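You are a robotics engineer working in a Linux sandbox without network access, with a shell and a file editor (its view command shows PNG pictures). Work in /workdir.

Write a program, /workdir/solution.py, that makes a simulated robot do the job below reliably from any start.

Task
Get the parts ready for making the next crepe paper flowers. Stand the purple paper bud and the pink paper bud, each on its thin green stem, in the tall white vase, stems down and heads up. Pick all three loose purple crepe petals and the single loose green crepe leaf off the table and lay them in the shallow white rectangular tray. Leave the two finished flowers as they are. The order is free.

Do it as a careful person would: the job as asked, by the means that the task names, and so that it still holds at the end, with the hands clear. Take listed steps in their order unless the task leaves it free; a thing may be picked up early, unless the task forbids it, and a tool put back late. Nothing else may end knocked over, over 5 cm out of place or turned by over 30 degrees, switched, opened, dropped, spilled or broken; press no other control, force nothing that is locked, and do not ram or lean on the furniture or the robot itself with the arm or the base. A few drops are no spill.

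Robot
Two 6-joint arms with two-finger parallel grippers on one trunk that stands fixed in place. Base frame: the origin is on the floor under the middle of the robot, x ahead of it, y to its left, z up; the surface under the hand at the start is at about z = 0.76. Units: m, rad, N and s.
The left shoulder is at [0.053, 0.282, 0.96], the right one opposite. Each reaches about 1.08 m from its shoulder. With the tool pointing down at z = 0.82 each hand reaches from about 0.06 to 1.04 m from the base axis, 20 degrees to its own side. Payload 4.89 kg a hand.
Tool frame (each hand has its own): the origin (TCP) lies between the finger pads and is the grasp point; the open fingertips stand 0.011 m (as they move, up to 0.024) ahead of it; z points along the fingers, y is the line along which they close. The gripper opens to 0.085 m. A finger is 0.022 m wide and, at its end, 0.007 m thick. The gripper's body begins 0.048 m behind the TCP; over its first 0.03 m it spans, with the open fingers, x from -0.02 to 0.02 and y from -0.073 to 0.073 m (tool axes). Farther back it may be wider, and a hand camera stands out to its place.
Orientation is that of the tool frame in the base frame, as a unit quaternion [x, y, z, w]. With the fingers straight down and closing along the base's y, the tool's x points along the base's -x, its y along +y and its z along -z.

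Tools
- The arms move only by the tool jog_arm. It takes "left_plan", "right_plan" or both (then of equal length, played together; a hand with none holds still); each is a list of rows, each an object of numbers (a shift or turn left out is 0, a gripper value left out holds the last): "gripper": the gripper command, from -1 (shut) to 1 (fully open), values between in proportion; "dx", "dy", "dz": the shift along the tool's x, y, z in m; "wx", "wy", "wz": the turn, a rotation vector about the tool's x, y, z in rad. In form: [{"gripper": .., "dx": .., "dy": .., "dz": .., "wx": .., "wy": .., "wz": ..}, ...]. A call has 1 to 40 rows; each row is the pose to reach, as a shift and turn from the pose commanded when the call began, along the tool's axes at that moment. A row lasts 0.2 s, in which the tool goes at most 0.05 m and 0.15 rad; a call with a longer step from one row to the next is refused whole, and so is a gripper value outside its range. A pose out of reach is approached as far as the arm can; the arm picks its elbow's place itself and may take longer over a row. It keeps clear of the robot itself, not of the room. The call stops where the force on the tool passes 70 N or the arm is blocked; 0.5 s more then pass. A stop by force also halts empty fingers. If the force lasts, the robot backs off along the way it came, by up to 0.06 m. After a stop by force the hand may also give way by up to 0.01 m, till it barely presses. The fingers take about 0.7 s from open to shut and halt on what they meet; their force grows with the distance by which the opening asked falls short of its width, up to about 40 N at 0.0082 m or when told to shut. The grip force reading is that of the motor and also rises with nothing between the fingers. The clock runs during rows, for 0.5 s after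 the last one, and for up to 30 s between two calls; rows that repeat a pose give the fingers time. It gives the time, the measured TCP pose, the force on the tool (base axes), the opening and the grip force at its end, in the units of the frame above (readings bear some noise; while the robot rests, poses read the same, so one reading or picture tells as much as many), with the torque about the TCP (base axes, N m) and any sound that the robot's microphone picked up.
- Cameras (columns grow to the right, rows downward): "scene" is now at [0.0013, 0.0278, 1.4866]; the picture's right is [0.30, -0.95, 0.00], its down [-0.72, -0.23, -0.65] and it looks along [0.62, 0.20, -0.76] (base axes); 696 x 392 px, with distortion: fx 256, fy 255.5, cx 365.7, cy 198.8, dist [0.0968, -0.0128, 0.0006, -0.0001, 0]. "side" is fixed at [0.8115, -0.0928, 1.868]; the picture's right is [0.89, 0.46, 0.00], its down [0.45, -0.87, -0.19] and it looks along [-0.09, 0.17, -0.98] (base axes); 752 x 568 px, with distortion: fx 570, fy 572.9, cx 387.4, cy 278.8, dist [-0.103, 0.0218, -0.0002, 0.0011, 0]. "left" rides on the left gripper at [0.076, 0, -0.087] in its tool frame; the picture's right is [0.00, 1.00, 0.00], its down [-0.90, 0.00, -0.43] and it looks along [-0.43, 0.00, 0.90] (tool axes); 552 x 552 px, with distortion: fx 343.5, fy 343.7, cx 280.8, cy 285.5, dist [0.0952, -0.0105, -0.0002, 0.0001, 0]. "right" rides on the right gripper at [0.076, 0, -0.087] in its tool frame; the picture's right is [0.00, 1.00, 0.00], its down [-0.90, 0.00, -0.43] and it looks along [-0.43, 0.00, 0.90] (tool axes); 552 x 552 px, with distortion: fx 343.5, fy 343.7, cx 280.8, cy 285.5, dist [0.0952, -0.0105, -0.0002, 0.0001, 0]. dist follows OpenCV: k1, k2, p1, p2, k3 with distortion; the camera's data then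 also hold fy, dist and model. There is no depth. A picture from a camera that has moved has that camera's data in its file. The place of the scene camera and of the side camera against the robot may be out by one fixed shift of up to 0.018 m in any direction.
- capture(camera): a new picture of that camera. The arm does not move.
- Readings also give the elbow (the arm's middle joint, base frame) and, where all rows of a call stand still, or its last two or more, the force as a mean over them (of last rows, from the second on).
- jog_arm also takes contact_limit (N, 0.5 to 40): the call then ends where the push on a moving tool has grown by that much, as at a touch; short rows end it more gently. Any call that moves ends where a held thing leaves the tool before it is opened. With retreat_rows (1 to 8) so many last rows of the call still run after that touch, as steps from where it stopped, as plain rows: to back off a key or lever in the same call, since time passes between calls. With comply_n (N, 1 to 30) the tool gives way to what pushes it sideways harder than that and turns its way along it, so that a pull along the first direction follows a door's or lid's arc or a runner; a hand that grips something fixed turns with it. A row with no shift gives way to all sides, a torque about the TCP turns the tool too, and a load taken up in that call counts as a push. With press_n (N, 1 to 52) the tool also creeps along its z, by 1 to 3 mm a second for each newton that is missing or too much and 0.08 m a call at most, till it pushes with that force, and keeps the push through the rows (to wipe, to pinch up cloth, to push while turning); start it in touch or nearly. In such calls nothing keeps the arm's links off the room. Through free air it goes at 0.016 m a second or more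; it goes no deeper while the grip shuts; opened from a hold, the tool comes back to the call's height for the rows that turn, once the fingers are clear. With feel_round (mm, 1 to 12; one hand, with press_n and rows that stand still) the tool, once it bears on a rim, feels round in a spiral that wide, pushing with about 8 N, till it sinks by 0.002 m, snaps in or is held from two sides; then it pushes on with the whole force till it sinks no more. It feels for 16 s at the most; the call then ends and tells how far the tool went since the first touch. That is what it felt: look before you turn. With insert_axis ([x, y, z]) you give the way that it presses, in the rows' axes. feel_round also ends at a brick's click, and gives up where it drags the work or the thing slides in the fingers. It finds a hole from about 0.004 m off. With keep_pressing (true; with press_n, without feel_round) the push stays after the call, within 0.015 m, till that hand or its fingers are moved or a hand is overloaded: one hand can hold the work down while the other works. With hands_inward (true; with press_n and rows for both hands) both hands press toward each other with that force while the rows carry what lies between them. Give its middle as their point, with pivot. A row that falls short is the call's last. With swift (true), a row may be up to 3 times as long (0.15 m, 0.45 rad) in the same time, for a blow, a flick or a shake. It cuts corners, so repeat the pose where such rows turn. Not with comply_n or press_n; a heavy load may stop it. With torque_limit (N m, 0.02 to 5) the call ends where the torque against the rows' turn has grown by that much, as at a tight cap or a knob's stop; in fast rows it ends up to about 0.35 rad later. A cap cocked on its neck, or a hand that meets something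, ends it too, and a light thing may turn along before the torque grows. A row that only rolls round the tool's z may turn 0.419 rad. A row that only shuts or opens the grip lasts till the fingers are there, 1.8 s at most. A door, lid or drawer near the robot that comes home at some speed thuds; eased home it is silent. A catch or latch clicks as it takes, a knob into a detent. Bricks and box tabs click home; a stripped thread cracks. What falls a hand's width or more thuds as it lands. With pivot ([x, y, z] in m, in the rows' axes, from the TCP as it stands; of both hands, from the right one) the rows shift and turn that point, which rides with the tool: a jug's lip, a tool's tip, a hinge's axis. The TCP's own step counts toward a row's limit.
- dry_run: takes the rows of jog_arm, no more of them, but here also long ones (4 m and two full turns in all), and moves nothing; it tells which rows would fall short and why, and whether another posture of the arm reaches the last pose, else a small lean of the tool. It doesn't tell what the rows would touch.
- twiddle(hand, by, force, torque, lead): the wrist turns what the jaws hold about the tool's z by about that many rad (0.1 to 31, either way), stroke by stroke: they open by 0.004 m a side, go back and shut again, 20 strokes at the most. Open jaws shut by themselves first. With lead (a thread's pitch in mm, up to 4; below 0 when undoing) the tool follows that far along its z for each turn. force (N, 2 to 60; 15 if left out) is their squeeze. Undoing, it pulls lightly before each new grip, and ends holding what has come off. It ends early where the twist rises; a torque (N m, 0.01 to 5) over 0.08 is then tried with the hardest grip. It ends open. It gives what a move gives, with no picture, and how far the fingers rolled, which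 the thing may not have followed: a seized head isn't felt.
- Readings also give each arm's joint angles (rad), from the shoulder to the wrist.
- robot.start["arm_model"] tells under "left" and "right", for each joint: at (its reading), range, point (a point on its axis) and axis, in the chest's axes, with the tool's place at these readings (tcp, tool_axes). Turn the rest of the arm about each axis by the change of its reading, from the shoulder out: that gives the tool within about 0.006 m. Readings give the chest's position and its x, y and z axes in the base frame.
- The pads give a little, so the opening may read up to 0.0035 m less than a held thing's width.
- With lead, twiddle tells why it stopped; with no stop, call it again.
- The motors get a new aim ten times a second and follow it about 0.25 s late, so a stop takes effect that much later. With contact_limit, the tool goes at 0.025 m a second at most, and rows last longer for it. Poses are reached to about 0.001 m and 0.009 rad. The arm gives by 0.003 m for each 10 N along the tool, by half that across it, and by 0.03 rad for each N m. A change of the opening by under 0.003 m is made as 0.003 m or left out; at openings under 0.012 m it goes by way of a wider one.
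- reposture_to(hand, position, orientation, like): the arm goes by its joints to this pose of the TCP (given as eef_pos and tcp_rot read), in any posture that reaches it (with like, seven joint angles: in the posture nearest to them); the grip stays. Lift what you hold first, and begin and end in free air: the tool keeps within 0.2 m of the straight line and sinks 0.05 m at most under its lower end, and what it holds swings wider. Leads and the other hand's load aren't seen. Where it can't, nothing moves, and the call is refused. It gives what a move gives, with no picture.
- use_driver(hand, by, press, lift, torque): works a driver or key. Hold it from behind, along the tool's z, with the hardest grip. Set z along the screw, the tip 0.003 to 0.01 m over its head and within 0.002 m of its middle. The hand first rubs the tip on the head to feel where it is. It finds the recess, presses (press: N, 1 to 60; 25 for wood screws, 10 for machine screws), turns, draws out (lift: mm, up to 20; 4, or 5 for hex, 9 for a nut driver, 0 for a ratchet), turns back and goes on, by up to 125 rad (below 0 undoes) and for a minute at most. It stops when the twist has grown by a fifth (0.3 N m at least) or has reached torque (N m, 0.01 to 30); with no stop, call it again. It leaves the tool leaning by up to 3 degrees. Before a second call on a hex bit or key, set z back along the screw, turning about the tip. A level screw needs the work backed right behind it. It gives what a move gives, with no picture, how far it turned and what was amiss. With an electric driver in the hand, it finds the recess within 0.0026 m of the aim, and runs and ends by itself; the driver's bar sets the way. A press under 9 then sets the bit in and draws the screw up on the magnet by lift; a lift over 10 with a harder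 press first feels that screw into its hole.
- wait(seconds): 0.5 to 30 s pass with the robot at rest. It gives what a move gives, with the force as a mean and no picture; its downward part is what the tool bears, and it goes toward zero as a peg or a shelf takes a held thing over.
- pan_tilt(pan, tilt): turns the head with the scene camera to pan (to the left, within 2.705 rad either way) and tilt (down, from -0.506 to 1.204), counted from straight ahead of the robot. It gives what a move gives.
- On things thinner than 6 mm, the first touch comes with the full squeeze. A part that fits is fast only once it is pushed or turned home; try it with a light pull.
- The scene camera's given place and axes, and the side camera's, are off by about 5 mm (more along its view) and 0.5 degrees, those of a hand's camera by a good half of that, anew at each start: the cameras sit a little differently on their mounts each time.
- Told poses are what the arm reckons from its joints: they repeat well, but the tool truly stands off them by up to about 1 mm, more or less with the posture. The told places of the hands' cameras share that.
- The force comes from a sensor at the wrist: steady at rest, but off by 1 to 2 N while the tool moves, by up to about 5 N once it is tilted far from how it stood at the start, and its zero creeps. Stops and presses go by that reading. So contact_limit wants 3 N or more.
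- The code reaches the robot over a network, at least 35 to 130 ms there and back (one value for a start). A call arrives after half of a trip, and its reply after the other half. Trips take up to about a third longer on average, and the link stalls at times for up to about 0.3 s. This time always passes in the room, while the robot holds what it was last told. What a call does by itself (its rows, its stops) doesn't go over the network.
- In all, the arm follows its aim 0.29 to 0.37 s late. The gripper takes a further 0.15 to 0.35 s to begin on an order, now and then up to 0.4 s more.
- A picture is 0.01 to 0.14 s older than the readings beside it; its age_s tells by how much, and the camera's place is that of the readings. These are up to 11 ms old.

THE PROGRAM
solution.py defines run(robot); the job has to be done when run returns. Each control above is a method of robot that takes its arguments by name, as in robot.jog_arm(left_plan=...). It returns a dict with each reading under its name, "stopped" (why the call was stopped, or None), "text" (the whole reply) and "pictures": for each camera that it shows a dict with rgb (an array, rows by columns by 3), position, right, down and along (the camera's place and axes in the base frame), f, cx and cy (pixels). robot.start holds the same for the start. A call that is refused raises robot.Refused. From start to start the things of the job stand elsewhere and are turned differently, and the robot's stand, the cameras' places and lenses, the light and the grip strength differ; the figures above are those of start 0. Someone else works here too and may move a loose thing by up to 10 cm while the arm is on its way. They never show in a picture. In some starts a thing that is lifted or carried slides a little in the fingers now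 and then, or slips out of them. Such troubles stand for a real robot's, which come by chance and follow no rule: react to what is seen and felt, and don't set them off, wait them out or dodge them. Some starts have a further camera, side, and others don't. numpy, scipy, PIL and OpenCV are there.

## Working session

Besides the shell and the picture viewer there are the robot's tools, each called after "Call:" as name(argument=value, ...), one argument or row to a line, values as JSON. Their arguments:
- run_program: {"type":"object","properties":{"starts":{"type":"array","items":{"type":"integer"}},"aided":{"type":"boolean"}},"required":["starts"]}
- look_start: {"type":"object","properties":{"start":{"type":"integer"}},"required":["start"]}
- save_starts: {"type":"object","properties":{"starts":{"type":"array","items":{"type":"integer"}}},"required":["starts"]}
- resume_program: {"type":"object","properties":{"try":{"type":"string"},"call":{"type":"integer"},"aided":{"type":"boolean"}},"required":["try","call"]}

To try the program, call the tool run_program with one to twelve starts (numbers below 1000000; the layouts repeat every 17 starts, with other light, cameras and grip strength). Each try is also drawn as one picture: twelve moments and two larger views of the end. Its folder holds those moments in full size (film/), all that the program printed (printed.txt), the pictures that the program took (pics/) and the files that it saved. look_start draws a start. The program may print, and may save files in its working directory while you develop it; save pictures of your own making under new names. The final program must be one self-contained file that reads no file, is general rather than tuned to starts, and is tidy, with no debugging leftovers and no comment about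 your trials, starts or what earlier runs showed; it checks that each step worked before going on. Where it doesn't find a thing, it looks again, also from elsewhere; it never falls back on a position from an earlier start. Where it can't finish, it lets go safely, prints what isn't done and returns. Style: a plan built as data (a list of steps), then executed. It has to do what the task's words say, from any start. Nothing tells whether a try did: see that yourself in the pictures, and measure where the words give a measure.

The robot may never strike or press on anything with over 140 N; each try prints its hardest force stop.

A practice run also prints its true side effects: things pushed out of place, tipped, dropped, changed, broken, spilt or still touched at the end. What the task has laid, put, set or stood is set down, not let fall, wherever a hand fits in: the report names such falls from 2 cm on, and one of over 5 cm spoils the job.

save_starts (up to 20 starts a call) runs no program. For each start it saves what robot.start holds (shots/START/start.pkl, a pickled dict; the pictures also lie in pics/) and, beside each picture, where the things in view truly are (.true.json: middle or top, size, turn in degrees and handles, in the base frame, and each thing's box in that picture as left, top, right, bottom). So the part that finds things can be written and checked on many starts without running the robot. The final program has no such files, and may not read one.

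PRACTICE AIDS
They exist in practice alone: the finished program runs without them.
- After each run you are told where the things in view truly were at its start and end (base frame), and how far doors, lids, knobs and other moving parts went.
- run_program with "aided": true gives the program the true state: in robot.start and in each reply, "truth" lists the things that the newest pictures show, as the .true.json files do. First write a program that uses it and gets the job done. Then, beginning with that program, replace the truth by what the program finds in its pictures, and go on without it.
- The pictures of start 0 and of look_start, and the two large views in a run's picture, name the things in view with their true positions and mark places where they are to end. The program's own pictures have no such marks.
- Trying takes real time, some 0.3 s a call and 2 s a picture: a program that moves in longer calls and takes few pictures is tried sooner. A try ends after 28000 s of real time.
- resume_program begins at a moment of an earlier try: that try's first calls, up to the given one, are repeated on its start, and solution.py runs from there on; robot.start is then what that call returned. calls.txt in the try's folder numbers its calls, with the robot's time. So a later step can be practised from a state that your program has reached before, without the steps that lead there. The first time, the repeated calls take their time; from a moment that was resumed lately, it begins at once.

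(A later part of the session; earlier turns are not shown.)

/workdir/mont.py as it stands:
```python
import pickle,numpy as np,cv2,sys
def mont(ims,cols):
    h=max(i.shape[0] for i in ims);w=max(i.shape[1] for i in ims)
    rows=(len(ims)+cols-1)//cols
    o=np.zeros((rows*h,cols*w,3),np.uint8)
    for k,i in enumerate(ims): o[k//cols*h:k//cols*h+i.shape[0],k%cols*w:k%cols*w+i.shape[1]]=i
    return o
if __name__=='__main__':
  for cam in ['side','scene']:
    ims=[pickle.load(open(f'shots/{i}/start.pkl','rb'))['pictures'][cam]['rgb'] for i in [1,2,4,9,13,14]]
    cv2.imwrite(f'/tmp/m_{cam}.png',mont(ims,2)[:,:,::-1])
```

Call:
run_program(
  starts=[321,322,323,324,325,326,327,328,329,330,331,332],
  aided=false,
)

```text
start 321: the program ran to its end; ended at 380 s after 223 calls; force stops 0; side effects: none; picture: runs/039_start321/film.png
truly, at the start (base frame, m): paper bud middle [0.884, 0.026, 0.767], turned -88.0 degrees; tall vase middle [0.801, -0.055, 0.855], turned -179.0 degrees; paper bud middle [0.925, 0.031, 0.767], turned -91.0 degrees; crepe petal middle [0.837, -0.314, 0.761], its own corners [[0.824, -0.289, 0.762], [0.818, -0.329, 0.762], [0.853, -0.333, 0.762], [0.855, -0.292, 0.762]], 100% lying open; petal tray middle [0.546, 0.106, 0.771], turned -167.0 degrees; crepe petal middle [0.667, -0.068, 0.761], its own corners [[0.641, -0.08, 0.762], [0.681, -0.089, 0.762], [0.687, -0.053, 0.762], [0.646, -0.048, 0.761]], 100% lying open; crepe petal middle [0.763, 0.056, 0.761], its own corners [[0.741, 0.038, 0.762], [0.781, 0.039, 0.762], [0.778, 0.075, 0.762], [0.738, 0.07, 0.761]], 100% lying open; crepe leaf middle [0.6, -0.35, 0.762], its own corners [[0.557, -0.364, 0.76], [0.631, -0.364, 0.76], [0.63, -0.336,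 0.766], [0.556, -0.34, 0.766]], 100% lying open
truly, at the end (base frame, m): paper bud middle [0.804, -0.05, 0.887], turned 55.0 degrees; tall vase middle [0.801, -0.055, 0.855], turned -179.0 degrees; paper bud middle [0.799, -0.048, 0.891], turned -19.0 degrees; crepe petal middle [0.591, 0.102, 0.772], its own corners [[0.572, 0.12, 0.771], [0.582, 0.081, 0.765], [0.611, 0.093, 0.765], [0.592, 0.128, 0.771]], 94% lying open; petal tray middle [0.546, 0.106, 0.771], turned -167.0 degrees; crepe petal middle [0.548, 0.095, 0.773], its own corners [[0.531, 0.116, 0.773], [0.535, 0.077, 0.765], [0.567, 0.084, 0.765], [0.554, 0.122, 0.774]], 96% lying open; crepe petal middle [0.512, 0.101, 0.778], its own corners [[0.526, 0.083, 0.765], [0.524, 0.122, 0.777], [0.493, 0.114, 0.779], [0.505, 0.077, 0.768]], 88% lying open; crepe leaf middle [0.54, 0.108, 0.769], its own corners [[0.513, 0.073, 0.764], [0.572, 0.118, 0.77], [0.557, 0.137, 0.774], [0.498, 0.092, 0.77]], 100% lying open
truly, parts that move: glue gun switch turns from -12 (shut) to 12 (open) degrees: -12 at the start, -12 to -12 on the way, -12 at the end; glue gun trigger turns from 0 (shut) to 18 (open) degrees: -0 at the start, -0 to -0 on the way, -0 at the end; wire stand turns from 0 (shut) to 95 (open) degrees: 0.1 at the start, 0.1 to 0.1 on the way, 0.1 at the end; top right bits cabinet drawer slides from 0 (shut) to 94 (open) mm: 0 at the start, 0 to 0 on the way, 0 at the end; second third bits cabinet drawer slides from 0 (shut) to 94 (open) mm: 0 at the start, 0 to 0 on the way, 0 at the end; top third bits cabinet drawer slides from 0 (shut) to 94 (open) mm: 0 at the start, 0 to 0 on the way, 0 at the end; second right bits cabinet drawer slides from 0 (shut) to 94 (open) mm: 0 at the start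, 0 to 0 on the way, 0 at the end
The petals and the leaf lie in the tray, and both buds stand in the vase.

start 322: the program ran to its end; ended at 380 s after 218 calls; force stops 0; side effects: none; picture: runs/039_start322/film.png
truly, at the start (base frame, m): paper bud middle [0.884, 0.026, 0.767], turned -88.0 degrees; tall vase middle [0.678, -0.233, 0.855], turned -157.0 degrees; paper bud middle [0.925, 0.031, 0.767], turned -91.0 degrees; crepe petal middle [0.837, -0.314, 0.761], its own corners [[0.824, -0.289, 0.762], [0.818, -0.329, 0.762], [0.853, -0.333, 0.762], [0.855, -0.292, 0.762]], 100% lying open; petal tray middle [0.418, 0.096, 0.771], turned -62.0 degrees; crepe petal middle [0.667, -0.068, 0.761], its own corners [[0.641, -0.08, 0.762], [0.681, -0.089, 0.762], [0.687, -0.053, 0.762], [0.646, -0.048, 0.761]], 100% lying open; crepe petal middle [0.763, 0.056, 0.761], its own corners [[0.741, 0.038, 0.762], [0.781, 0.039, 0.762], [0.778, 0.075, 0.762], [0.738, 0.07, 0.761]], 100% lying open; crepe leaf middle [0.6, -0.35, 0.762], its own corners [[0.557, -0.364, 0.76], [0.631, -0.364, 0.76], [0.63, -0.336, 0.766], [0.556, -0.34, 0.766]], 100% lying open
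truly, at the end (base frame, m): paper bud middle [0.693, -0.231, 0.89], turned 51.0 degrees; tall vase middle [0.678, -0.233, 0.855], turned -157.0 degrees; paper bud middle [0.683, -0.242, 0.888], turned -18.0 degrees; crepe petal middle [0.406, 0.096, 0.777], its own corners [[0.425, 0.114, 0.78], [0.387, 0.106, 0.768], [0.398, 0.076, 0.768], [0.433, 0.093, 0.779]], 94% lying open; petal tray middle [0.418, 0.096, 0.771], turned -62.0 degrees; crepe petal middle [0.41, 0.131, 0.774], its own corners [[0.394, 0.111, 0.768], [0.432, 0.124, 0.774], [0.419, 0.153, 0.77], [0.384, 0.131, 0.766]], 95% lying open; crepe petal middle [0.44, 0.056, 0.776], its own corners [[0.423, 0.038, 0.765], [0.462, 0.049, 0.772], [0.449, 0.078, 0.777], [0.414, 0.059, 0.768]], 94% lying open; crepe leaf middle [0.419, 0.099, 0.77], its own corners [[0.375, 0.102, 0.767], [0.444, 0.077, 0.774], [0.453, 0.099, 0.772], [0.384, 0.126, 0.767]], 100% lying open
truly, parts that move: glue gun switch turns from -12 (shut) to 12 (open) degrees: -12 at the start, -12 to -12 on the way, -12 at the end; glue gun trigger turns from 0 (shut) to 18 (open) degrees: -0 at the start, -0 to -0 on the way, -0 at the end; wire stand turns from 0 (shut) to 95 (open) degrees: 0.1 at the start, 0.1 to 0.1 on the way, 0.1 at the end; pliers handle turns from 0 (shut) to 24 (open) degrees: 12 at the start, 12 to 12 on the way, 12 at the end; top right bits cabinet drawer slides from 0 (shut) to 94 (open) mm: 0 at the start, 0 to 0 on the way, 0 at the end; second right bits cabinet drawer slides from 0 (shut) to 94 (open) mm: 0 at the start, 0 to 0 on the way, 0 at the end; bottom right bits cabinet drawer slides from 0 (shut) to 94 (open) mm: 0 at the start, 0 to 0 on the way, 0 at the end
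The petals and the leaf lie in the tray, and both buds stand in the vase.

start 323: the program ran to its end; ended at 382 s after 219 calls; force stops 0; side effects: none; picture: runs/039_start323/film.png
truly, at the start (base frame, m): paper bud middle [0.934, 0.126, 0.767], turned -88.0 degrees; tall vase middle [0.99, -0.079, 0.855], turned -103.0 degrees; paper bud middle [0.975, 0.131, 0.767], turned -91.0 degrees; crepe petal middle [0.887, -0.214, 0.761], its own corners [[0.874, -0.189, 0.762], [0.868, -0.229, 0.762], [0.903, -0.233, 0.762], [0.905, -0.192, 0.762]], 100% lying open; petal tray middle [0.484, 0.07, 0.771], turned -147.0 degrees; crepe petal middle [0.717, 0.032, 0.761], its own corners [[0.691, 0.02, 0.762], [0.731, 0.011, 0.762], [0.737, 0.047, 0.762], [0.696, 0.052, 0.761]], 100% lying open; crepe petal middle [0.813, 0.156, 0.761], its own corners [[0.791, 0.138, 0.762], [0.832, 0.139, 0.762], [0.828, 0.175, 0.762], [0.788, 0.17, 0.761]], 100% lying open; crepe leaf middle [0.65, -0.25, 0.762], its own corners [[0.607, -0.264, 0.76], [0.681, -0.264, 0.76], [0.68, -0.236, 0.766], [0.606, -0.24, 0.766]], 100% lying open
truly, at the end (base frame, m): paper bud middle [0.992, -0.074, 0.887], turned 50.0 degrees; tall vase middle [0.99, -0.079, 0.855], turned -103.0 degrees; paper bud middle [0.988, -0.085, 0.89], turned 59.0 degrees; crepe petal middle [0.463, 0.038, 0.771], its own corners [[0.438, 0.048, 0.768], [0.462, 0.015, 0.766], [0.486, 0.037, 0.766], [0.455, 0.063, 0.769]], 99% lying open; petal tray middle [0.485, 0.068, 0.771], turned -148.0 degrees; crepe petal middle [0.488, 0.055, 0.777], its own corners [[0.467, 0.071, 0.775], [0.482, 0.034, 0.771], [0.509, 0.05, 0.769], [0.485, 0.082, 0.775]], 92% lying open; crepe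 petal middle [0.509, 0.096, 0.777], its own corners [[0.531, 0.081, 0.776], [0.513, 0.116, 0.764], [0.486, 0.1, 0.773], [0.513, 0.07, 0.781]], 89% lying open; crepe leaf middle [0.484, 0.066, 0.769], its own corners [[0.448, 0.04, 0.764], [0.517, 0.064, 0.769], [0.51, 0.087, 0.774], [0.44, 0.063, 0.771]], 100% lying open
truly, parts that move: glue gun switch turns from -12 (shut) to 12 (open) degrees: -12 at the start, -12 to -12 on the way, -12 at the end; glue gun trigger turns from 0 (shut) to 18 (open) degrees: -0 at the start, -0 to -0 on the way, -0 at the end; wire stand turns from 0 (shut) to 95 (open) degrees: 0.1 at the start, 0.1 to 0.1 on the way, 0.1 at the end; pliers handle turns from 0 (shut) to 24 (open) degrees: 12 at the start, 12 to 12 on the way, 12 at the end; second third bits cabinet drawer slides from 0 (shut) to 94 (open) mm: 0 at the start, 0 to 0 on the way, 0 at the end; top right bits cabinet drawer slides from 0 (shut) to 94 (open) mm: 0 at the start, 0 to 0 on the way, 0 at the end; second right bits cabinet drawer slides from 0 (shut) to 94 (open) mm: 0 at the start, 0 to 0 on the way, 0 at the end
The petals and the leaf lie in the tray, and both buds stand in the vase.

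start 324: the program ran to its end; ended at 387 s after 225 calls; force stops 0; side effects: none; picture: runs/039_start324/film.png
truly, at the start (base frame, m): paper bud middle [0.884, -0.024, 0.767], turned -88.0 degrees; tall vase middle [0.66, -0.251, 0.855], turned -66.0 degrees; paper bud middle [0.925, -0.019, 0.767], turned -91.0 degrees; crepe petal middle [0.837, -0.364, 0.761], its own corners [[0.824, -0.339, 0.762], [0.818, -0.379, 0.762], [0.853, -0.383, 0.762], [0.855, -0.342, 0.762]], 100% lying open; petal tray middle [0.537, 0.05, 0.771], turned -5.0 degrees; crepe petal middle [0.667, -0.118, 0.761], its own corners [[0.641, -0.13, 0.762], [0.681, -0.139, 0.762], [0.687, -0.103, 0.762], [0.646, -0.098, 0.761]], 100% lying open; crepe petal middle [0.763, 0.006, 0.761], its own corners [[0.741, -0.012, 0.762], [0.781, -0.011, 0.762], [0.778, 0.025, 0.762], [0.738, 0.02, 0.761]], 100% lying open; crepe leaf middle [0.6, -0.4, 0.762], its own corners [[0.557, -0.414, 0.76], [0.631, -0.414, 0.76], [0.63, -0.386, 0.766], [0.556, -0.39, 0.766]], 100% lying open
truly, at the end (base frame, m): paper bud middle [0.659, -0.259, 0.887], turned -49.0 degrees; tall vase middle [0.66, -0.251, 0.855], turned -65.0 degrees; paper bud middle [0.67, -0.241, 0.89], turned 76.0 degrees; crepe petal middle [0.531, 0.038, 0.772], its own corners [[0.526, 0.065, 0.772], [0.512, 0.027, 0.765], [0.543, 0.02, 0.765], [0.547, 0.059, 0.772]], 96% lying open; petal tray middle [0.537, 0.05, 0.771], turned -5.0 degrees; crepe petal middle [0.574, 0.034, 0.772], its own corners [[0.566, 0.06, 0.773], [0.556, 0.021, 0.765], [0.588, 0.016, 0.765], [0.588, 0.056, 0.773]], 93% lying open; crepe petal middle [0.5, 0.069, 0.777], its own corners [[0.508, 0.044, 0.782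], [0.519, 0.082, 0.772], [0.488, 0.084, 0.764], [0.486, 0.045, 0.777]], 90% lying open; crepe leaf middle [0.534, 0.055, 0.769], its own corners [[0.494, 0.038, 0.764], [0.567, 0.048, 0.768], [0.563, 0.072, 0.773], [0.49, 0.062, 0.77]], 100% lying open
truly, parts that move: glue gun switch turns from -12 (shut) to 12 (open) degrees: -12 at the start, -12 to -12 on the way, -12 at the end; glue gun trigger turns from 0 (shut) to 18 (open) degrees: -0 at the start, -0 to -0 on the way, -0 at the end; wire stand turns from 0 (shut) to 95 (open) degrees: 0.1 at the start, 0.1 to 0.1 on the way, 0.1 at the end; pliers handle turns from 0 (shut) to 24 (open) degrees: 12 at the start, 12 to 12 on the way, 12 at the end; top right bits cabinet drawer slides from 0 (shut) to 94 (open) mm: 0 at the start, 0 to 0 on the way, 0 at the end; second right bits cabinet drawer slides from 0 (shut) to 94 (open) mm: 0 at the start, 0 to 0 on the way, 0 at the end; top third bits cabinet drawer slides from 0 (shut) to 94 (open) mm: 0 at the start, 0 to 0 on the way, 0 at the end; second third bits cabinet drawer slides from 0 (shut) to 94 (open) mm: 0 at the start, 0 to 0 on the way, 0 at the end
The petals and the leaf lie in the tray, and both buds stand in the vase.

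start 325: the program ran to its end; ended at 370 s after 219 calls; force stops 0; side effects: none; picture: runs/039_start325/film.png
truly, at the start (base frame, m): paper bud middle [0.884, 0.026, 0.767], turned -88.0 degrees; tall vase middle [0.735, -0.237, 0.855], turned -89.0 degrees; paper bud middle [0.925, 0.031, 0.767], turned -91.0 degrees; crepe petal middle [0.837, -0.314, 0.761], its own corners [[0.824, -0.289, 0.762], [0.818, -0.329, 0.762], [0.853, -0.333, 0.762], [0.855, -0.292, 0.762]], 100% lying open; petal tray middle [0.475, -0.082, 0.771], turned -18.0 degrees; crepe petal middle [0.667, -0.068, 0.761], its own corners [[0.641, -0.079, 0.762], [0.681, -0.089, 0.762], [0.687, -0.053, 0.762], [0.646, -0.048, 0.761]], 100% lying open; crepe petal middle [0.763, 0.056, 0.761], its own corners [[0.741, 0.038, 0.762], [0.781, 0.04, 0.762], [0.778, 0.075, 0.762], [0.738, 0.07, 0.761]], 100% lying open; crepe leaf middle [0.6, -0.35, 0.762], its own corners [[0.557, -0.364, 0.76], [0.631, -0.363, 0.76], [0.63, -0.336, 0.766], [0.557, -0.34, 0.766]], 100% lying open
truly, at the end (base frame, m): paper bud middle [0.74, -0.235, 0.887], turned 31.0 degrees; tall vase middle [0.735, -0.237, 0.855], turned -89.0 degrees; paper bud middle [0.738, -0.232, 0.891], turned -34.0 degrees; crepe petal middle [0.515, -0.091, 0.776], its own corners [[0.509, -0.065, 0.774], [0.499, -0.104, 0.77], [0.518, -0.11, 0.767], [0.533, -0.072, 0.77]], 82% lying open; petal tray middle [0.475, -0.082, 0.771], turned -18.0 degrees; crepe petal middle [0.476, -0.095, 0.773], its own corners [[0.471, -0.068, 0.774], [0.456, -0.105, 0.765], [0.487, -0.114, 0.766], [0.492, -0.074, 0.774]], 93% lying open; crepe petal middle [0.444, -0.064, 0.777], its own corners [[0.448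, -0.09, 0.776], [0.464, -0.053, 0.776], [0.435, -0.045, 0.767], [0.428, -0.085, 0.77]], 88% lying open; crepe leaf middle [0.474, -0.082, 0.769], its own corners [[0.44, -0.111, 0.764], [0.507, -0.081, 0.77], [0.497, -0.059, 0.774], [0.43, -0.089, 0.77]], 100% lying open
truly, parts that move: glue gun switch turns from -12 (shut) to 12 (open) degrees: -12 at the start, -12 to -12 on the way, -12 at the end; glue gun trigger turns from 0 (shut) to 18 (open) degrees: -0 at the start, -0 to -0 on the way, -0 at the end; wire stand turns from 0 (shut) to 95 (open) degrees: 0.1 at the start, 0.1 to 0.1 on the way, 0.1 at the end; pliers handle turns from 0 (shut) to 24 (open) degrees: 12 at the start, 12 to 12 on the way, 12 at the end; second right bits cabinet drawer slides from 0 (shut) to 94 (open) mm: 0 at the start, 0 to 0 on the way, 0 at the end; bottom right bits cabinet drawer slides from 0 (shut) to 94 (open) mm: 0 at the start, 0 to 0 on the way, 0 at the end; top right bits cabinet drawer slides from 0 (shut) to 94 (open) mm: 0 at the start, 0 to 0 on the way, 0 at the end
The petals and the leaf lie in the tray, and both buds stand in the vase.

start 326: the program ran to its end; ended at 370 s after 230 calls; force stops 0; side effects: none; picture: runs/039_start326/film.png
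truly, at the start (base frame, m): paper bud middle [0.884, 0.076, 0.767], turned -88.0 degrees; tall vase middle [0.784, -0.054, 0.855], turned 74.0 degrees; paper bud middle [0.925, 0.081, 0.767], turned -91.0 degrees; crepe petal middle [0.837, -0.264, 0.761], its own corners [[0.824, -0.239, 0.762], [0.818, -0.279, 0.762], [0.853, -0.283, 0.762], [0.855, -0.242, 0.762]], 100% lying open; petal tray middle [0.449, 0.13, 0.771], turned 52.0 degrees; crepe petal middle [0.667, -0.018, 0.761], its own corners [[0.641, -0.029, 0.762], [0.681, -0.039, 0.762], [0.687, -0.003, 0.762], [0.646, 0.002, 0.761]], 100% lying open; crepe petal middle [0.763, 0.106, 0.761], its own corners [[0.741, 0.088, 0.762], [0.781, 0.09, 0.762], [0.778, 0.125, 0.762], [0.738, 0.12, 0.761]], 100% lying open; crepe leaf middle [0.6, -0.3, 0.762], its own corners [[0.557, -0.314, 0.76], [0.631, -0.313, 0.76], [0.63, -0.286, 0.766], [0.557, -0.29, 0.766]], 100% lying open
truly, at the end (base frame, m): paper bud middle [0.791, -0.05, 0.887], turned 72.0 degrees; tall vase middle [0.784, -0.054, 0.855], turned 74.0 degrees; paper bud middle [0.786, -0.048, 0.891], turned -11.0 degrees; crepe petal middle [0.433, 0.086, 0.775], its own corners [[0.408, 0.096, 0.772], [0.434, 0.065, 0.765], [0.456, 0.087, 0.77], [0.424, 0.111, 0.776]], 94% lying open; petal tray middle [0.449, 0.13, 0.771], turned 52.0 degrees; crepe petal middle [0.454, 0.127, 0.78], its own corners [[0.431, 0.133, 0.767], [0.457, 0.104, 0.78], [0.477, 0.128, 0.782], [0.445, 0.15, 0.769]], 89% lying open; crepe petal middle [0.478, 0.156, 0.774], its own corners [[0.452, 0.158, 0.77], [0.483, 0.133, 0.777], [0.5, 0.16, 0.768], [0.463, 0.178, 0.766]], 91% lying open; crepe leaf middle [0.454, 0.125, 0.77], its own corners [[0.415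, 0.106, 0.77], [0.486, 0.122, 0.777], [0.482, 0.14, 0.775], [0.41, 0.13, 0.766]], 100% lying open
truly, parts that move: glue gun switch turns from -12 (shut) to 12 (open) degrees: -12 at the start, -12 to -12 on the way, -12 at the end; glue gun trigger turns from 0 (shut) to 18 (open) degrees: -0 at the start, -0 to -0 on the way, -0 at the end; wire stand turns from 0 (shut) to 95 (open) degrees: 0.1 at the start, 0.1 to 0.1 on the way, 0.1 at the end; pliers handle turns from 0 (shut) to 24 (open) degrees: 12 at the start, 12 to 12 on the way, 12 at the end; top right bits cabinet drawer slides from 0 (shut) to 94 (open) mm: 0 at the start, 0 to 0 on the way, 0 at the end; second right bits cabinet drawer slides from 0 (shut) to 94 (open) mm: 0 at the start, 0 to 0 on the way, 0 at the end; top third bits cabinet drawer slides from 0 (shut) to 94 (open) mm: 0 at the start, 0 to 0 on the way, 0 at the end; third right bits cabinet drawer slides from 0 (shut) to 94 (open) mm: 0 at the start, 0 to 0 on the way, 0 at the end
The petals and the leaf lie in the tray, and both buds stand in the vase.

start 327: the program ran to its end; ended at 376 s after 217 calls; force stops 0; side effects: none; picture: runs/039_start327/film.png
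truly, at the start (base frame, m): paper bud middle [0.834, 0.126, 0.767], turned -88.0 degrees; tall vase middle [0.676, -0.106, 0.855], turned -166.0 degrees; paper bud middle [0.875, 0.131, 0.767], turned -91.0 degrees; crepe petal middle [0.787, -0.214, 0.761], its own corners [[0.774, -0.189, 0.762], [0.768, -0.229, 0.762], [0.803, -0.233, 0.762], [0.805, -0.192, 0.762]], 100% lying open; petal tray middle [0.467, 0.1, 0.771], turned -82.0 degrees; crepe petal middle [0.617, 0.032, 0.761], its own corners [[0.591, 0.021, 0.762], [0.631, 0.011, 0.762], [0.637, 0.047, 0.762], [0.596, 0.052, 0.761]], 100% lying open; crepe petal middle [0.713, 0.156, 0.761], its own corners [[0.691, 0.138, 0.762], [0.731, 0.14, 0.762], [0.728, 0.175, 0.762], [0.688, 0.17, 0.761]], 100% lying open; crepe leaf middle [0.55, -0.25, 0.762], its own corners [[0.507, -0.264, 0.76], [0.581, -0.263, 0.76], [0.58, -0.236, 0.766], [0.507, -0.24, 0.766]], 100% lying open
truly, at the end (base frame, m): paper bud middle [0.682, -0.103, 0.887], turned 67.0 degrees; tall vase middle [0.676, -0.106, 0.855], turned -166.0 degrees; paper bud middle [0.667, -0.1, 0.888], turned 84.0 degrees; crepe petal middle [0.469, 0.069, 0.772], its own corners [[0.492, 0.083, 0.77], [0.451, 0.083, 0.768], [0.455, 0.052, 0.766], [0.494, 0.061, 0.769]], 94% lying open; petal tray middle [0.468, 0.1, 0.771], turned -82.0 degrees; crepe petal middle [0.477, 0.1, 0.78], its own corners [[0.457, 0.084, 0.771], [0.497, 0.089, 0.776], [0.49, 0.12, 0.781], [0.452, 0.107, 0.774]], 93% lying open; crepe petal middle [0.472, 0.135, 0.777], its own corners [[0.45, 0.12, 0.77], [0.49, 0.12, 0.779], [0.488, 0.152, 0.773], [0.449, 0.143, 0.765]], 92% lying open; crepe leaf middle [0.47, 0.097, 0.77], its own corners [[0.459,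 0.055, 0.766], [0.497, 0.118, 0.771], [0.475, 0.131, 0.772], [0.438, 0.068, 0.768]], 100% lying open
truly, parts that move: glue gun switch turns from -12 (shut) to 12 (open) degrees: -12 at the start, -12 to -12 on the way, -12 at the end; glue gun trigger turns from 0 (shut) to 18 (open) degrees: -0 at the start, -0 to -0 on the way, -0 at the end; wire stand turns from 0 (shut) to 95 (open) degrees: 0.1 at the start, 0.1 to 0.1 on the way, 0.1 at the end; pliers handle turns from 0 (shut) to 24 (open) degrees: 12 at the start, 12 to 12 on the way, 12 at the end; top right bits cabinet drawer slides from 0 (shut) to 94 (open) mm: 0 at the start, 0 to 0 on the way, 0 at the end; second right bits cabinet drawer slides from 0 (shut) to 94 (open) mm: 0 at the start, 0 to 0 on the way, 0 at the end; third right bits cabinet drawer slides from 0 (shut) to 94 (open) mm: 0 at the start, 0 to 0 on the way, 0 at the end
The petals and the leaf lie in the tray, and both buds stand in the vase.

start 328: the program ran to its end; ended at 369 s after 213 calls; force stops 0; side effects: none; picture: runs/039_start328/film.png
truly, at the start (base frame, m): paper bud middle [0.834, 0.176, 0.767], turned -88.0 degrees; tall vase middle [0.657, -0.103, 0.855], turned -37.0 degrees; paper bud middle [0.875, 0.181, 0.767], turned -91.0 degrees; crepe petal middle [0.787, -0.164, 0.761], its own corners [[0.774, -0.139, 0.762], [0.768, -0.179, 0.762], [0.803, -0.183, 0.762], [0.805, -0.142, 0.762]], 100% lying open; petal tray middle [0.417, 0.156, 0.771], turned -35.0 degrees; crepe petal middle [0.617, 0.082, 0.761], its own corners [[0.591, 0.07, 0.762], [0.631, 0.061, 0.762], [0.637, 0.097, 0.762], [0.596, 0.102, 0.761]], 100% lying open; crepe petal middle [0.713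, 0.206, 0.761], its own corners [[0.691, 0.188, 0.762], [0.732, 0.189, 0.762], [0.728, 0.225, 0.762], [0.688, 0.22, 0.761]], 100% lying open; crepe leaf middle [0.55, -0.2, 0.762], its own corners [[0.507, -0.214, 0.76], [0.581, -0.214, 0.76], [0.58, -0.186, 0.766], [0.507, -0.19, 0.766]], 100% lying open
truly, at the end (base frame, m): paper bud middle [0.662, -0.099, 0.887], turned 56.0 degrees; tall vase middle [0.657, -0.103, 0.855], turned -37.0 degrees; paper bud middle [0.66, -0.109, 0.889], turned 24.0 degrees; crepe petal middle [0.378, 0.171, 0.776], its own corners [[0.382, 0.195, 0.765], [0.356, 0.165, 0.772], [0.383, 0.148, 0.777], [0.401, 0.184, 0.769]], 91% lying open; petal tray middle [0.417, 0.156, 0.771], turned -35.0 degrees; crepe petal middle [0.424, 0.167, 0.776], its own corners [[0.419, 0.14, 0.78], [0.446, 0.169, 0.77], [0.419, 0.187, 0.766], [0.4, 0.154, 0.778]], 94% lying open; crepe petal middle [0.45, 0.149, 0.773], its own corners [[0.449, 0.122, 0.772], [0.472, 0.155, 0.766], [0.443, 0.17, 0.767], [0.428, 0.133, 0.773]], 97% lying open; crepe leaf middle [0.413, 0.157, 0.769], its own corners [[0.371, 0.141, 0.771], [0.444, 0.146, 0.769], [0.44, 0.174, 0.767], [0.368, 0.161, 0.773]], 100% lying open
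truly, parts that move: glue gun switch turns from -12 (shut) to 12 (open) degrees: -12 at the start, -12 to -12 on the way, -12 at the end; wire stand turns from 0 (shut) to 95 (open) degrees: 0.1 at the start, 0.1 to 0.1 on the way, 0.1 at the end; glue gun trigger turns from 0 (shut) to 18 (open) degrees: -0 at the start, -0 to -0 on the way, -0 at the end; top right bits cabinet drawer slides from 0 (shut) to 94 (open) mm: 0 at the start, 0 to 0 on the way, 0 at the end; second right bits cabinet drawer slides from 0 (shut) to 94 (open) mm: 0 at the start, 0 to 0 on the way, 0 at the end; third right bits cabinet drawer slides from 0 (shut) to 94 (open) mm: 0 at the start, 0 to 0 on the way, 0 at the end; bottom right bits cabinet drawer slides from 0 (shut) to 94 (open) mm: 0 at the start, 0 to 0 on the way, 0 at the end
The petals and the leaf lie in the tray, and both buds stand in the vase.

start 329: the program ran to its end; ended at 382 s after 223 calls; force stops 0; side effects: none; picture: runs/039_start329/film.png
truly, at the start (base frame, m): paper bud middle [0.934, 0.126, 0.767], turned -88.0 degrees; tall vase middle [0.768, -0.057, 0.855], turned 60.0 degrees; paper bud middle [0.975, 0.131, 0.767], turned -91.0 degrees; crepe petal middle [0.887, -0.214, 0.761], its own corners [[0.874, -0.189, 0.762], [0.868, -0.229, 0.762], [0.903, -0.233, 0.762], [0.905, -0.192, 0.762]], 100% lying open; petal tray middle [0.541, -0.017, 0.771], turned -16.0 degrees; crepe petal middle [0.717, 0.032, 0.761], its own corners [[0.691, 0.02, 0.762], [0.731, 0.011, 0.762], [0.737, 0.047, 0.762], [0.696, 0.052, 0.761]], 100% lying open; crepe petal middle [0.813, 0.156, 0.761], its own corners [[0.791, 0.138, 0.762], [0.832, 0.139, 0.762], [0.828, 0.175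, 0.762], [0.788, 0.17, 0.761]], 100% lying open; crepe leaf middle [0.65, -0.25, 0.762], its own corners [[0.607, -0.264, 0.76], [0.681, -0.264, 0.76], [0.68, -0.236, 0.766], [0.606, -0.24, 0.766]], 100% lying open
truly, at the end (base frame, m): paper bud middle [0.771, -0.048, 0.888], turned 102.0 degrees; tall vase middle [0.768, -0.057, 0.855], turned 61.0 degrees; paper bud middle [0.775, -0.056, 0.887], turned 52.0 degrees; crepe petal middle [0.535, -0.027, 0.776], its own corners [[0.534, -0.001, 0.777], [0.514, -0.035, 0.769], [0.543, -0.048, 0.769], [0.555, -0.01, 0.777]], 96% lying open; petal tray middle [0.541, -0.017, 0.771], turned -15.0 degrees; crepe petal middle [0.576, -0.019, 0.776], its own corners [[0.579, -0.044, 0.767], [0.595, -0.007, 0.77], [0.565, 0.001, 0.776], [0.559, -0.039, 0.772]], 90% lying open; crepe petal middle [0.51, 0.005, 0.774], its own corners [[0.518, -0.02, 0.768], [0.529, 0.019, 0.772], [0.498, 0.024, 0.769], [0.496, -0.017, 0.766]], 91% lying open; crepe leaf middle [0.541, -0.012, 0.769], its own corners [[0.506, -0.039, 0.768], [0.575, -0.013, 0.773], [0.566, 0.011, 0.769], [0.497, -0.015, 0.766]], 100% lying open
truly, parts that move: glue gun switch turns from -12 (shut) to 12 (open) degrees: -12 at the start, -12 to -12 on the way, -12 at the end; glue gun trigger turns from 0 (shut) to 18 (open) degrees: -0 at the start, -0 to -0 on the way, -0 at the end; wire stand turns from 0 (shut) to 95 (open) degrees: 0.1 at the start, 0.1 to 0.1 on the way, 0.1 at the end; pliers handle turns from 0 (shut) to 24 (open) degrees: 12 at the start, 12 to 12 on the way, 12 at the end; top right bits cabinet drawer slides from 0 (shut) to 94 (open) mm: 0 at the start, 0 to 0 on the way, 0 at the end
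The petals and the leaf lie in the tray, and both buds stand in the vase.

start 330: the program ran to its end; ended at 369 s after 218 calls; force stops 0; side effects: none; picture: runs/039_start330/film.png
truly, at the start (base frame, m): paper bud middle [0.934, 0.126, 0.767], turned -88.0 degrees; tall vase middle [0.791, -0.155, 0.855], turned 172.0 degrees; paper bud middle [0.975, 0.131, 0.767], turned -91.0 degrees; crepe petal middle [0.887, -0.214, 0.761], its own corners [[0.874, -0.189, 0.762], [0.868, -0.229, 0.762], [0.903, -0.233, 0.762], [0.905, -0.192, 0.762]], 100% lying open; petal tray middle [0.558, 0.065, 0.771], turned 111.0 degrees; crepe petal middle [0.717, 0.032, 0.761], its own corners [[0.691, 0.02, 0.762], [0.731, 0.011, 0.762], [0.737, 0.047, 0.762], [0.696, 0.052, 0.761]], 100% lying open; crepe petal middle [0.813, 0.156, 0.761], its own corners [[0.791, 0.138, 0.762], [0.832, 0.139, 0.762], [0.828, 0.175, 0.762], [0.788, 0.17, 0.761]], 100% lying open; crepe leaf middle [0.65, -0.25, 0.762], its own corners [[0.607, -0.264, 0.76], [0.681, -0.264, 0.76], [0.68, -0.236, 0.766], [0.606, -0.24, 0.766]], 100% lying open
truly, at the end (base frame, m): paper bud middle [0.795, -0.149, 0.888], turned 75.0 degrees; tall vase middle [0.791, -0.155, 0.855], turned 172.0 degrees; paper bud middle [0.79, -0.15, 0.891], turned 0.0 degrees; crepe petal middle [0.551, 0.066, 0.776], its own corners [[0.53, 0.048, 0.778], [0.57, 0.054, 0.769], [0.565, 0.08, 0.766], [0.526, 0.077, 0.777]], 96% lying open; petal tray middle [0.558, 0.065, 0.771], turned 111.0 degrees; crepe petal middle [0.579, 0.023, 0.776], its own corners [[0.56, 0.006, 0.767], [0.6, 0.015, 0.769], [0.589, 0.045, 0.777], [0.552, 0.027, 0.773]], 93% lying open; crepe petal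 middle [0.558, 0.104, 0.77], its own corners [[0.54, 0.083, 0.77], [0.579, 0.094, 0.765], [0.566, 0.126, 0.765], [0.53, 0.106, 0.77]], 96% lying open; crepe leaf middle [0.556, 0.06, 0.769], its own corners [[0.514, 0.072, 0.769], [0.576, 0.033, 0.774], [0.589, 0.054, 0.771], [0.527, 0.093, 0.765]], 100% lying open
truly, parts that move: glue gun switch turns from -12 (shut) to 12 (open) degrees: -12 at the start, -12 to -12 on the way, -12 at the end; glue gun trigger turns from 0 (shut) to 18 (open) degrees: -0 at the start, -0 to -0 on the way, -0 at the end; wire stand turns from 0 (shut) to 95 (open) degrees: 0.1 at the start, 0.1 to 0.1 on the way, 0.1 at the end; pliers handle turns from 0 (shut) to 24 (open) degrees: 12 at the start, 12 to 12 on the way, 12 at the end; top right bits cabinet drawer slides from 0 (shut) to 94 (open) mm: 0 at the start, 0 to 0 on the way, 0 at the end; second right bits cabinet drawer slides from 0 (shut) to 94 (open) mm: 0 at the start, 0 to 0 on the way, 0 at the end; bottom right bits cabinet drawer slides from 0 (shut) to 94 (open) mm: 0 at the start, 0 to 0 on the way, 0 at the end
The petals and the leaf lie in the tray, and both buds stand in the vase.

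start 331: the program ran to its end; ended at 420 s after 231 calls; force stops 0; side effects: none; picture: runs/039_start331/film.png
truly, at the start (base frame, m): paper bud middle [0.834, 0.126, 0.767], turned -88.0 degrees; tall vase middle [0.673, -0.144, 0.855], turned -45.0 degrees; paper bud middle [0.875, 0.131, 0.767], turned -91.0 degrees; crepe petal middle [0.787, -0.214, 0.761], its own corners [[0.774, -0.189, 0.762], [0.768, -0.229, 0.762], [0.803, -0.233, 0.762], [0.805, -0.192, 0.762]], 100% lying open; petal tray middle [0.555, 0.212, 0.771], turned 25.0 degrees; crepe petal middle [0.617, 0.032, 0.761], its own corners [[0.591, 0.02, 0.762], [0.631, 0.011, 0.762], [0.637, 0.047, 0.762], [0.596, 0.052, 0.761]], 100% lying open; crepe petal middle [0.713, 0.156, 0.761], its own corners [[0.691, 0.138, 0.762], [0.732, 0.139, 0.762], [0.728, 0.175, 0.762], [0.688, 0.17, 0.761]], 100% lying open; crepe leaf middle [0.55, -0.25, 0.762], its own corners [[0.507, -0.264, 0.76], [0.581, -0.264, 0.76], [0.58, -0.236, 0.766], [0.506, -0.24, 0.766]], 100% lying open
truly, at the end (base frame, m): paper bud middle [0.685, -0.138, 0.889], turned 79.0 degrees; tall vase middle [0.673, -0.144, 0.855], turned -45.0 degrees; paper bud middle [0.661, -0.154, 0.89], turned -122.0 degrees; crepe petal middle [0.591, 0.221, 0.771], its own corners [[0.57, 0.238, 0.768], [0.583, 0.2, 0.766], [0.612, 0.214, 0.766], [0.59, 0.248, 0.768]], 94% lying open; petal tray middle [0.554, 0.213, 0.771], turned 25.0 degrees; crepe petal middle [0.55, 0.204, 0.779], its own corners [[0.529, 0.219, 0.781], [0.544, 0.182, 0.78], [0.567, 0.198, 0.765], [0.545, 0.231, 0.774]], 81% lying open; crepe petal middle [0.489, 0.203, 0.779], its own corners [[0.507, 0.184, 0.784],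 [0.501, 0.222, 0.771], [0.471, 0.21, 0.767], [0.486, 0.176, 0.783]], 88% lying open; crepe leaf middle [0.521, 0.218, 0.775], its own corners [[0.509, 0.177, 0.783], [0.546, 0.24, 0.773], [0.526, 0.251, 0.767], [0.488, 0.189, 0.778]], 100% lying open
truly, parts that move: glue gun switch turns from -12 (shut) to 12 (open) degrees: -12 at the start, -12 to -12 on the way, -12 at the end; glue gun trigger turns from 0 (shut) to 18 (open) degrees: -0 at the start, -0 to -0 on the way, -0 at the end; wire stand turns from 0 (shut) to 95 (open) degrees: 0.1 at the start, 0.1 to 0.1 on the way, 0.1 at the end; pliers handle turns from 0 (shut) to 24 (open) degrees: 12 at the start, 12 to 12 on the way, 12 at the end; top right bits cabinet drawer slides from 0 (shut) to 94 (open) mm: 0 at the start, 0 to 0 on the way, 0 at the end; second right bits cabinet drawer slides from 0 (shut) to 94 (open) mm: 0 at the start, 0 to 0 on the way, 0 at the end; third right bits cabinet drawer slides from 0 (shut) to 94 (open) mm: 0 at the start, 0 to 0 on the way, 0 at the end
The petals and the leaf lie in the tray, and both buds stand in the vase.

start 332: the program ran to its end; ended at 365 s after 213 calls; force stops 0; side effects: none; picture: runs/039_start332/film.png
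truly, at the start (base frame, m): paper bud middle [0.784, -0.024, 0.767], turned -88.0 degrees; tall vase middle [0.858, -0.219, 0.855], turned 176.0 degrees; paper bud middle [0.825, -0.019, 0.767], turned -91.0 degrees; crepe petal middle [0.737, -0.364, 0.761], its own corners [[0.724, -0.339, 0.762], [0.718, -0.379, 0.762], [0.753, -0.383, 0.762], [0.755, -0.342, 0.762]], 100% lying open; petal tray middle [0.524, -0.248, 0.771], turned -12.0 degrees; crepe petal middle [0.567, -0.118, 0.761], its own corners [[0.541, -0.129, 0.762], [0.581, -0.139, 0.762], [0.587, -0.103, 0.762], [0.546, -0.098, 0.761]], 100% lying open; crepe petal middle [0.663, 0.006, 0.761], its own corners [[0.641, -0.012, 0.762], [0.681, -0.01, 0.762], [0.678, 0.025, 0.762], [0.638, 0.02, 0.761]], 100% lying open; crepe leaf middle [0.5, -0.4, 0.762], its own corners [[0.457, -0.414, 0.76], [0.531, -0.413, 0.76], [0.53, -0.386, 0.766], [0.457, -0.39, 0.766]], 100% lying open
truly, at the end (base frame, m): paper bud middle [0.864, -0.218, 0.887], turned 43.0 degrees; tall vase middle [0.858, -0.219, 0.855], turned 176.0 degrees; paper bud middle [0.86, -0.216, 0.891], turned -12.0 degrees; crepe petal middle [0.541, -0.265, 0.773], its own corners [[0.547, -0.239, 0.771], [0.518, -0.267, 0.771], [0.542, -0.288, 0.767], [0.565, -0.254, 0.768]], 96% lying open; petal tray middle [0.524, -0.248, 0.771], turned -12.0 degrees; crepe petal middle [0.517, -0.258, 0.778], its own corners [[0.515, -0.233, 0.769], [0.499, -0.271, 0.771], [0.529, -0.279, 0.779], [0.536, -0.239, 0.775]], 96% lying open; crepe petal middle [0.485, -0.235, 0.772], its own corners [[0.494, -0.26, 0.77], [0.504, -0.221, 0.77], [0.471, -0.217, 0.766], [0.471, -0.258, 0.768]], 96% lying open; crepe leaf middle [0.517, -0.249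, 0.769], its own corners [[0.479, -0.271, 0.768], [0.55, -0.253, 0.773], [0.544, -0.228, 0.769], [0.473, -0.247, 0.766]], 100% lying open
truly, parts that move: glue gun trigger turns from 0 (shut) to 18 (open) degrees: -0 at the start, -0 to -0 on the way, -0 at the end; glue gun switch turns from -12 (shut) to 12 (open) degrees: -12 at the start, -12 to -12 on the way, -12 at the end; wire stand turns from 0 (shut) to 95 (open) degrees: 0.1 at the start, 0.1 to 0.1 on the way, 0.1 at the end; pliers handle turns from 0 (shut) to 24 (open) degrees: 12 at the start, 12 to 12 on the way, 12 at the end; top right bits cabinet drawer slides from 0 (shut) to 94 (open) mm: 0 at the start, 0 to 0 on the way, 0 at the end; second third bits cabinet drawer slides from 0 (shut) to 94 (open) mm: 0 at the start, 0 to 0 on the way, 0 at the end; second right bits cabinet drawer slides from 0 (shut) to 94 (open) mm: 0 at the start, 0 to 0 on the way, 0 at the end; third right bits cabinet drawer slides from 0 (shut) to 94 (open) mm: 0 at the start, 0 to 0 on the way, 0 at the end
The petals and the leaf lie in the tray, and both buds stand in the vase.
```

```bash
cd /workdir && cp solution.py dev/final_v2.py && python dev/ends.py 039 && for d in runs/039_*; do echo $d $(wc -l < $d/printed.txt) $(tail -n 3 $d/printed.txt | tr '\n' '|'); done
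```

```text
runs/039_start321 1 The petals and the leaf lie in the tray, and both buds stand in the vase.|
runs/039_start322 1 The petals and the leaf lie in the tray, and both buds stand in the vase.|
runs/039_start323 1 The petals and the leaf lie in the tray, and both buds stand in the vase.|
runs/039_start324 1 The petals and the leaf lie in the tray, and both buds stand in the vase.|
runs/039_start325 1 The petals and the leaf lie in the tray, and both buds stand in the vase.|
runs/039_start326 1 The petals and the leaf lie in the tray, and both buds stand in the vase.|
runs/039_start327 1 The petals and the leaf lie in the tray, and both buds stand in the vase.|
runs/039_start328 1 The petals and the leaf lie in the tray, and both buds stand in the vase.|
runs/039_start329 1 The petals and the leaf lie in the tray, and both buds stand in the vase.|
runs/039_start330 1 The petals and the leaf lie in the tray, and both buds stand in the vase.|
runs/039_start331 1 The petals and the leaf lie in the tray, and both buds stand in the vase.|
runs/039_start332 1 The petals and the leaf lie in the tray, and both buds stand in the vase.|
```

View /tmp/m.png

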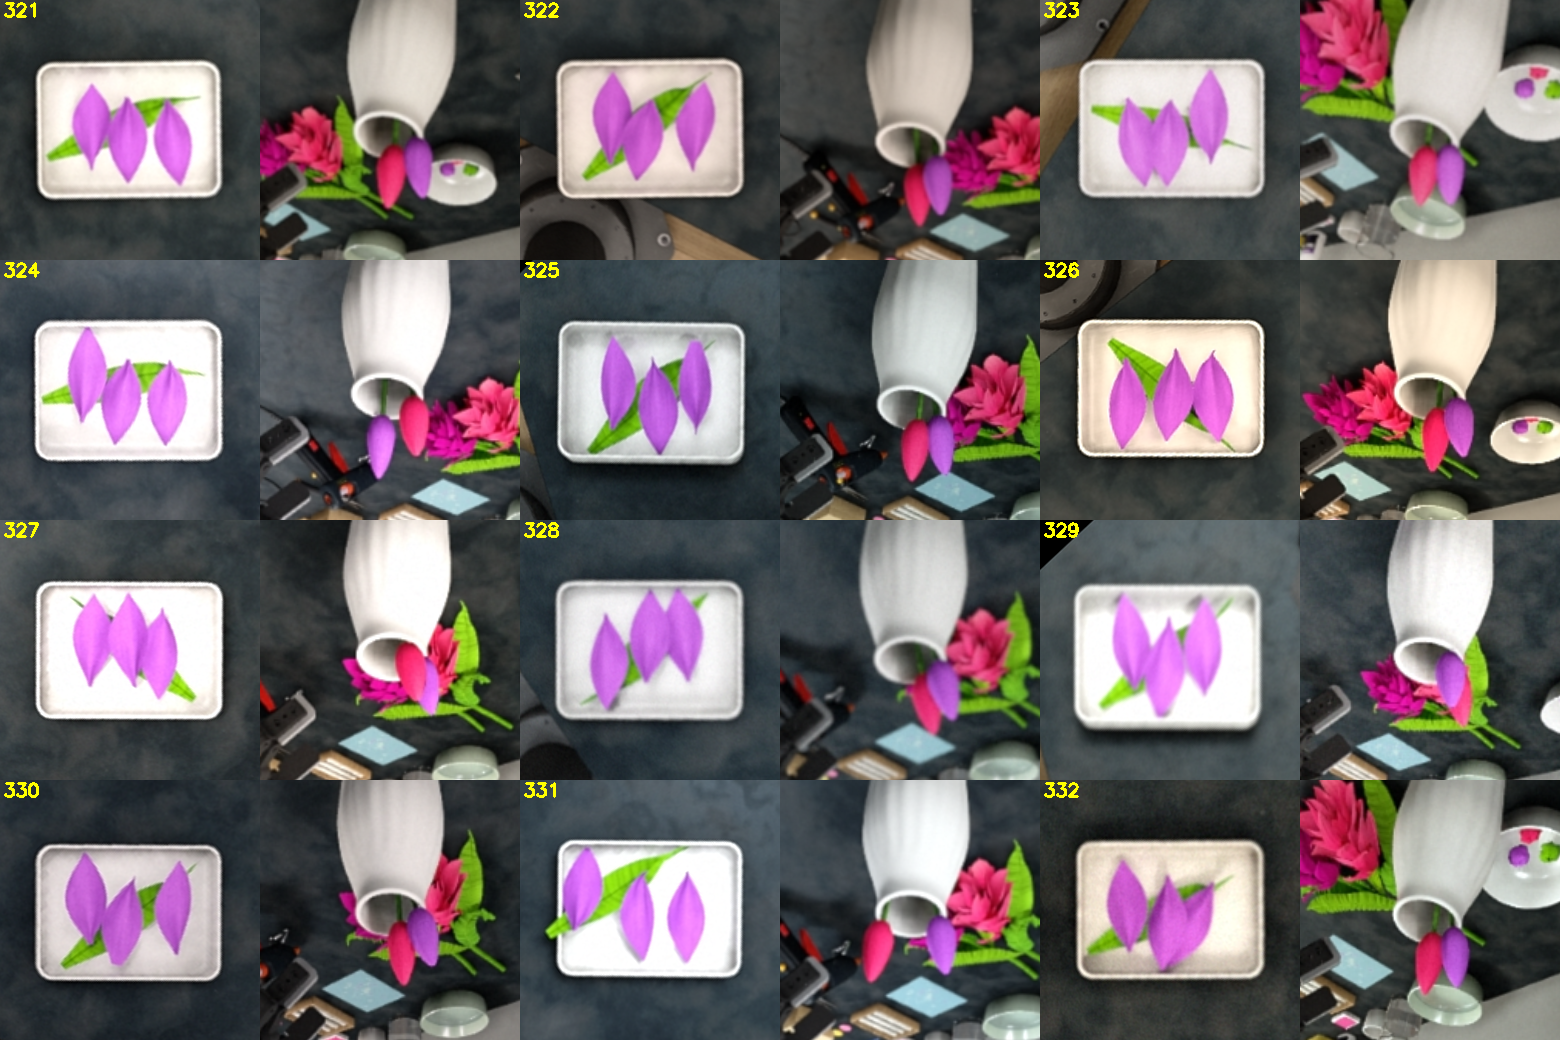

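```bash
cd /workdir && cat dev/seq.py && ls runs/039_start331/pics | head -80 | tr '\n' ' ' && sed -n 1,80p runs/039_start331/calls.txt | cut -c1-170
```

```text
import sys,glob,os,cv2; sys.path[:0]=['/workdir']
from mont import mont
d,a,b,cols,sc=sys.argv[1],int(sys.argv[2]),int(sys.argv[3]),int(sys.argv[4]),float(sys.argv[5])
fs=sorted((f for f in glob.glob(d+'/pics/*.png') if a<=int(os.path.basename(f).split('_')[0])<=b),key=lambda f:int(os.path.basename(f).split('_')[0]))
ims=[]
for f in fs:
    i=cv2.resize(cv2.imread(f),None,fx=sc,fy=sc,interpolation=cv2.INTER_AREA); cv2.putText(i,os.path.basename(f)[:-4],(3,14),0,.5,(0,255,255),1); ims.append(i)
cv2.imwrite(sys.argv[6] if len(sys.argv)>6 else '/tmp/m.png',mont(ims,cols))
000_left.json 000_left.png 000_right.json 000_right.png 000_scene.json 000_scene.png 000_side.json 000_side.png 002_left.json 002_left.png 004_right.json 004_right.png 007_left.json 007_left.png 009_right.json 009_right.png 013_left.json 013_left.png 017_left.json 017_left.png 022_right.json 022_right.png 026_right.json 026_right.png 028_left.json 028_left.png 031_right.json 031_right.png 033_left.json 033_left.png 035_right.json 035_right.png 039_right.json 039_right.png 043_right.json 043_right.png 050_right.json 050_right.png 055_right.json 055_right.png 058_right.json 058_right.png 061_right.json 061_right.png 065_right.json 065_right.png 070_right.json 070_right.png 072_right.json 072_right.png 079_right.json 079_right.png 084_left.json 084_left.png 086_left.json 086_left.png 094_left.json 094_left.png 098_left.json 098_left.png 100_left.json 100_left.png 107_left.json 107_left.png 111_right.json 111_right.png 114_right.json 114_right.png 122_right.json 122_right.png 126_right.json 126_right.png 133_right.json 133_right.png 137_right.json 137_right.png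 139_right.json 139_right.png 146_right.json 146_right.png 1 1.7 s jog_arm
2 1.8 s capture
3 3.5 s jog_arm
4 3.7 s capture
5 5.7 s jog_arm
6 6.0 s capture
7 8.1 s jog_arm
8 8.2 s capture
9 13.1 s jog_arm
10 16.2 s jog_arm
11 16.3 s capture
12 21.7 s jog_arm
13 22.9 s jog_arm
14 23.1 s capture
15 27.1 s jog_arm
16 32.7 s jog_arm
17 32.9 s capture
18 39.2 s jog_arm
19 40.4 s jog_arm
20 40.6 s capture
21 43.0 s jog_arm
22 43.1 s capture
23 46.4 s jog_arm
24 46.6 s capture
25 48.7 s jog_arm
26 48.8 s capture
27 51.0 s jog_arm
28 51.1 s capture
29 55.4 s jog_arm
30 57.5 s jog_arm
31 57.7 s capture
32 59.9 s jog_arm
33 61.3 s jog_arm
34 61.4 s capture
35 63.1 s jog_arm
36 65.1 s jog_arm
37 71.5 s jog_arm
38 73.2 s jog_arm
39 75.3 s jog_arm
40 75.4 s capture
41 77.1 s jog_arm
42 79.9 s jog_arm
43 81.7 s jog_arm
44 81.9 s capture
45 84.0 s jog_arm
46 84.2 s capture
47 85.5 s jog_arm
48 88.3 s jog_arm
49 88.4 s capture
50 91.4 s jog_arm
51 92.7 s jog_arm
52 93.0 s capture
53 94.3 s jog_arm
54 95.5 s jog_arm
55 96.9 s jog_arm
56 97.0 s capture
57 99.3 s jog_arm
58 99.4 s capture
59 100.5 s jog_arm
60 102.3 s jog_arm
61 103.7 s jog_arm
62 105.6 s jog_arm
63 107.5 s jog_arm
64 107.7 s capture
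65 112.2 s jog_arm
66 115.6 s jog_arm
67 115.7 s capture
68 120.9 s jog_arm
69 121.0 s capture
70 122.6 s jog_arm
71 124.5 s jog_arm
72 135.3 s jog_arm
73 136.9 s jog_arm
74 138.9 s jog_arm
75 139.1 s capture
76 143.0 s jog_arm
77 144.2 s jog_arm
78 144.3 s capture
79 146.5 s jog_arm
80 146.6 s capture
```

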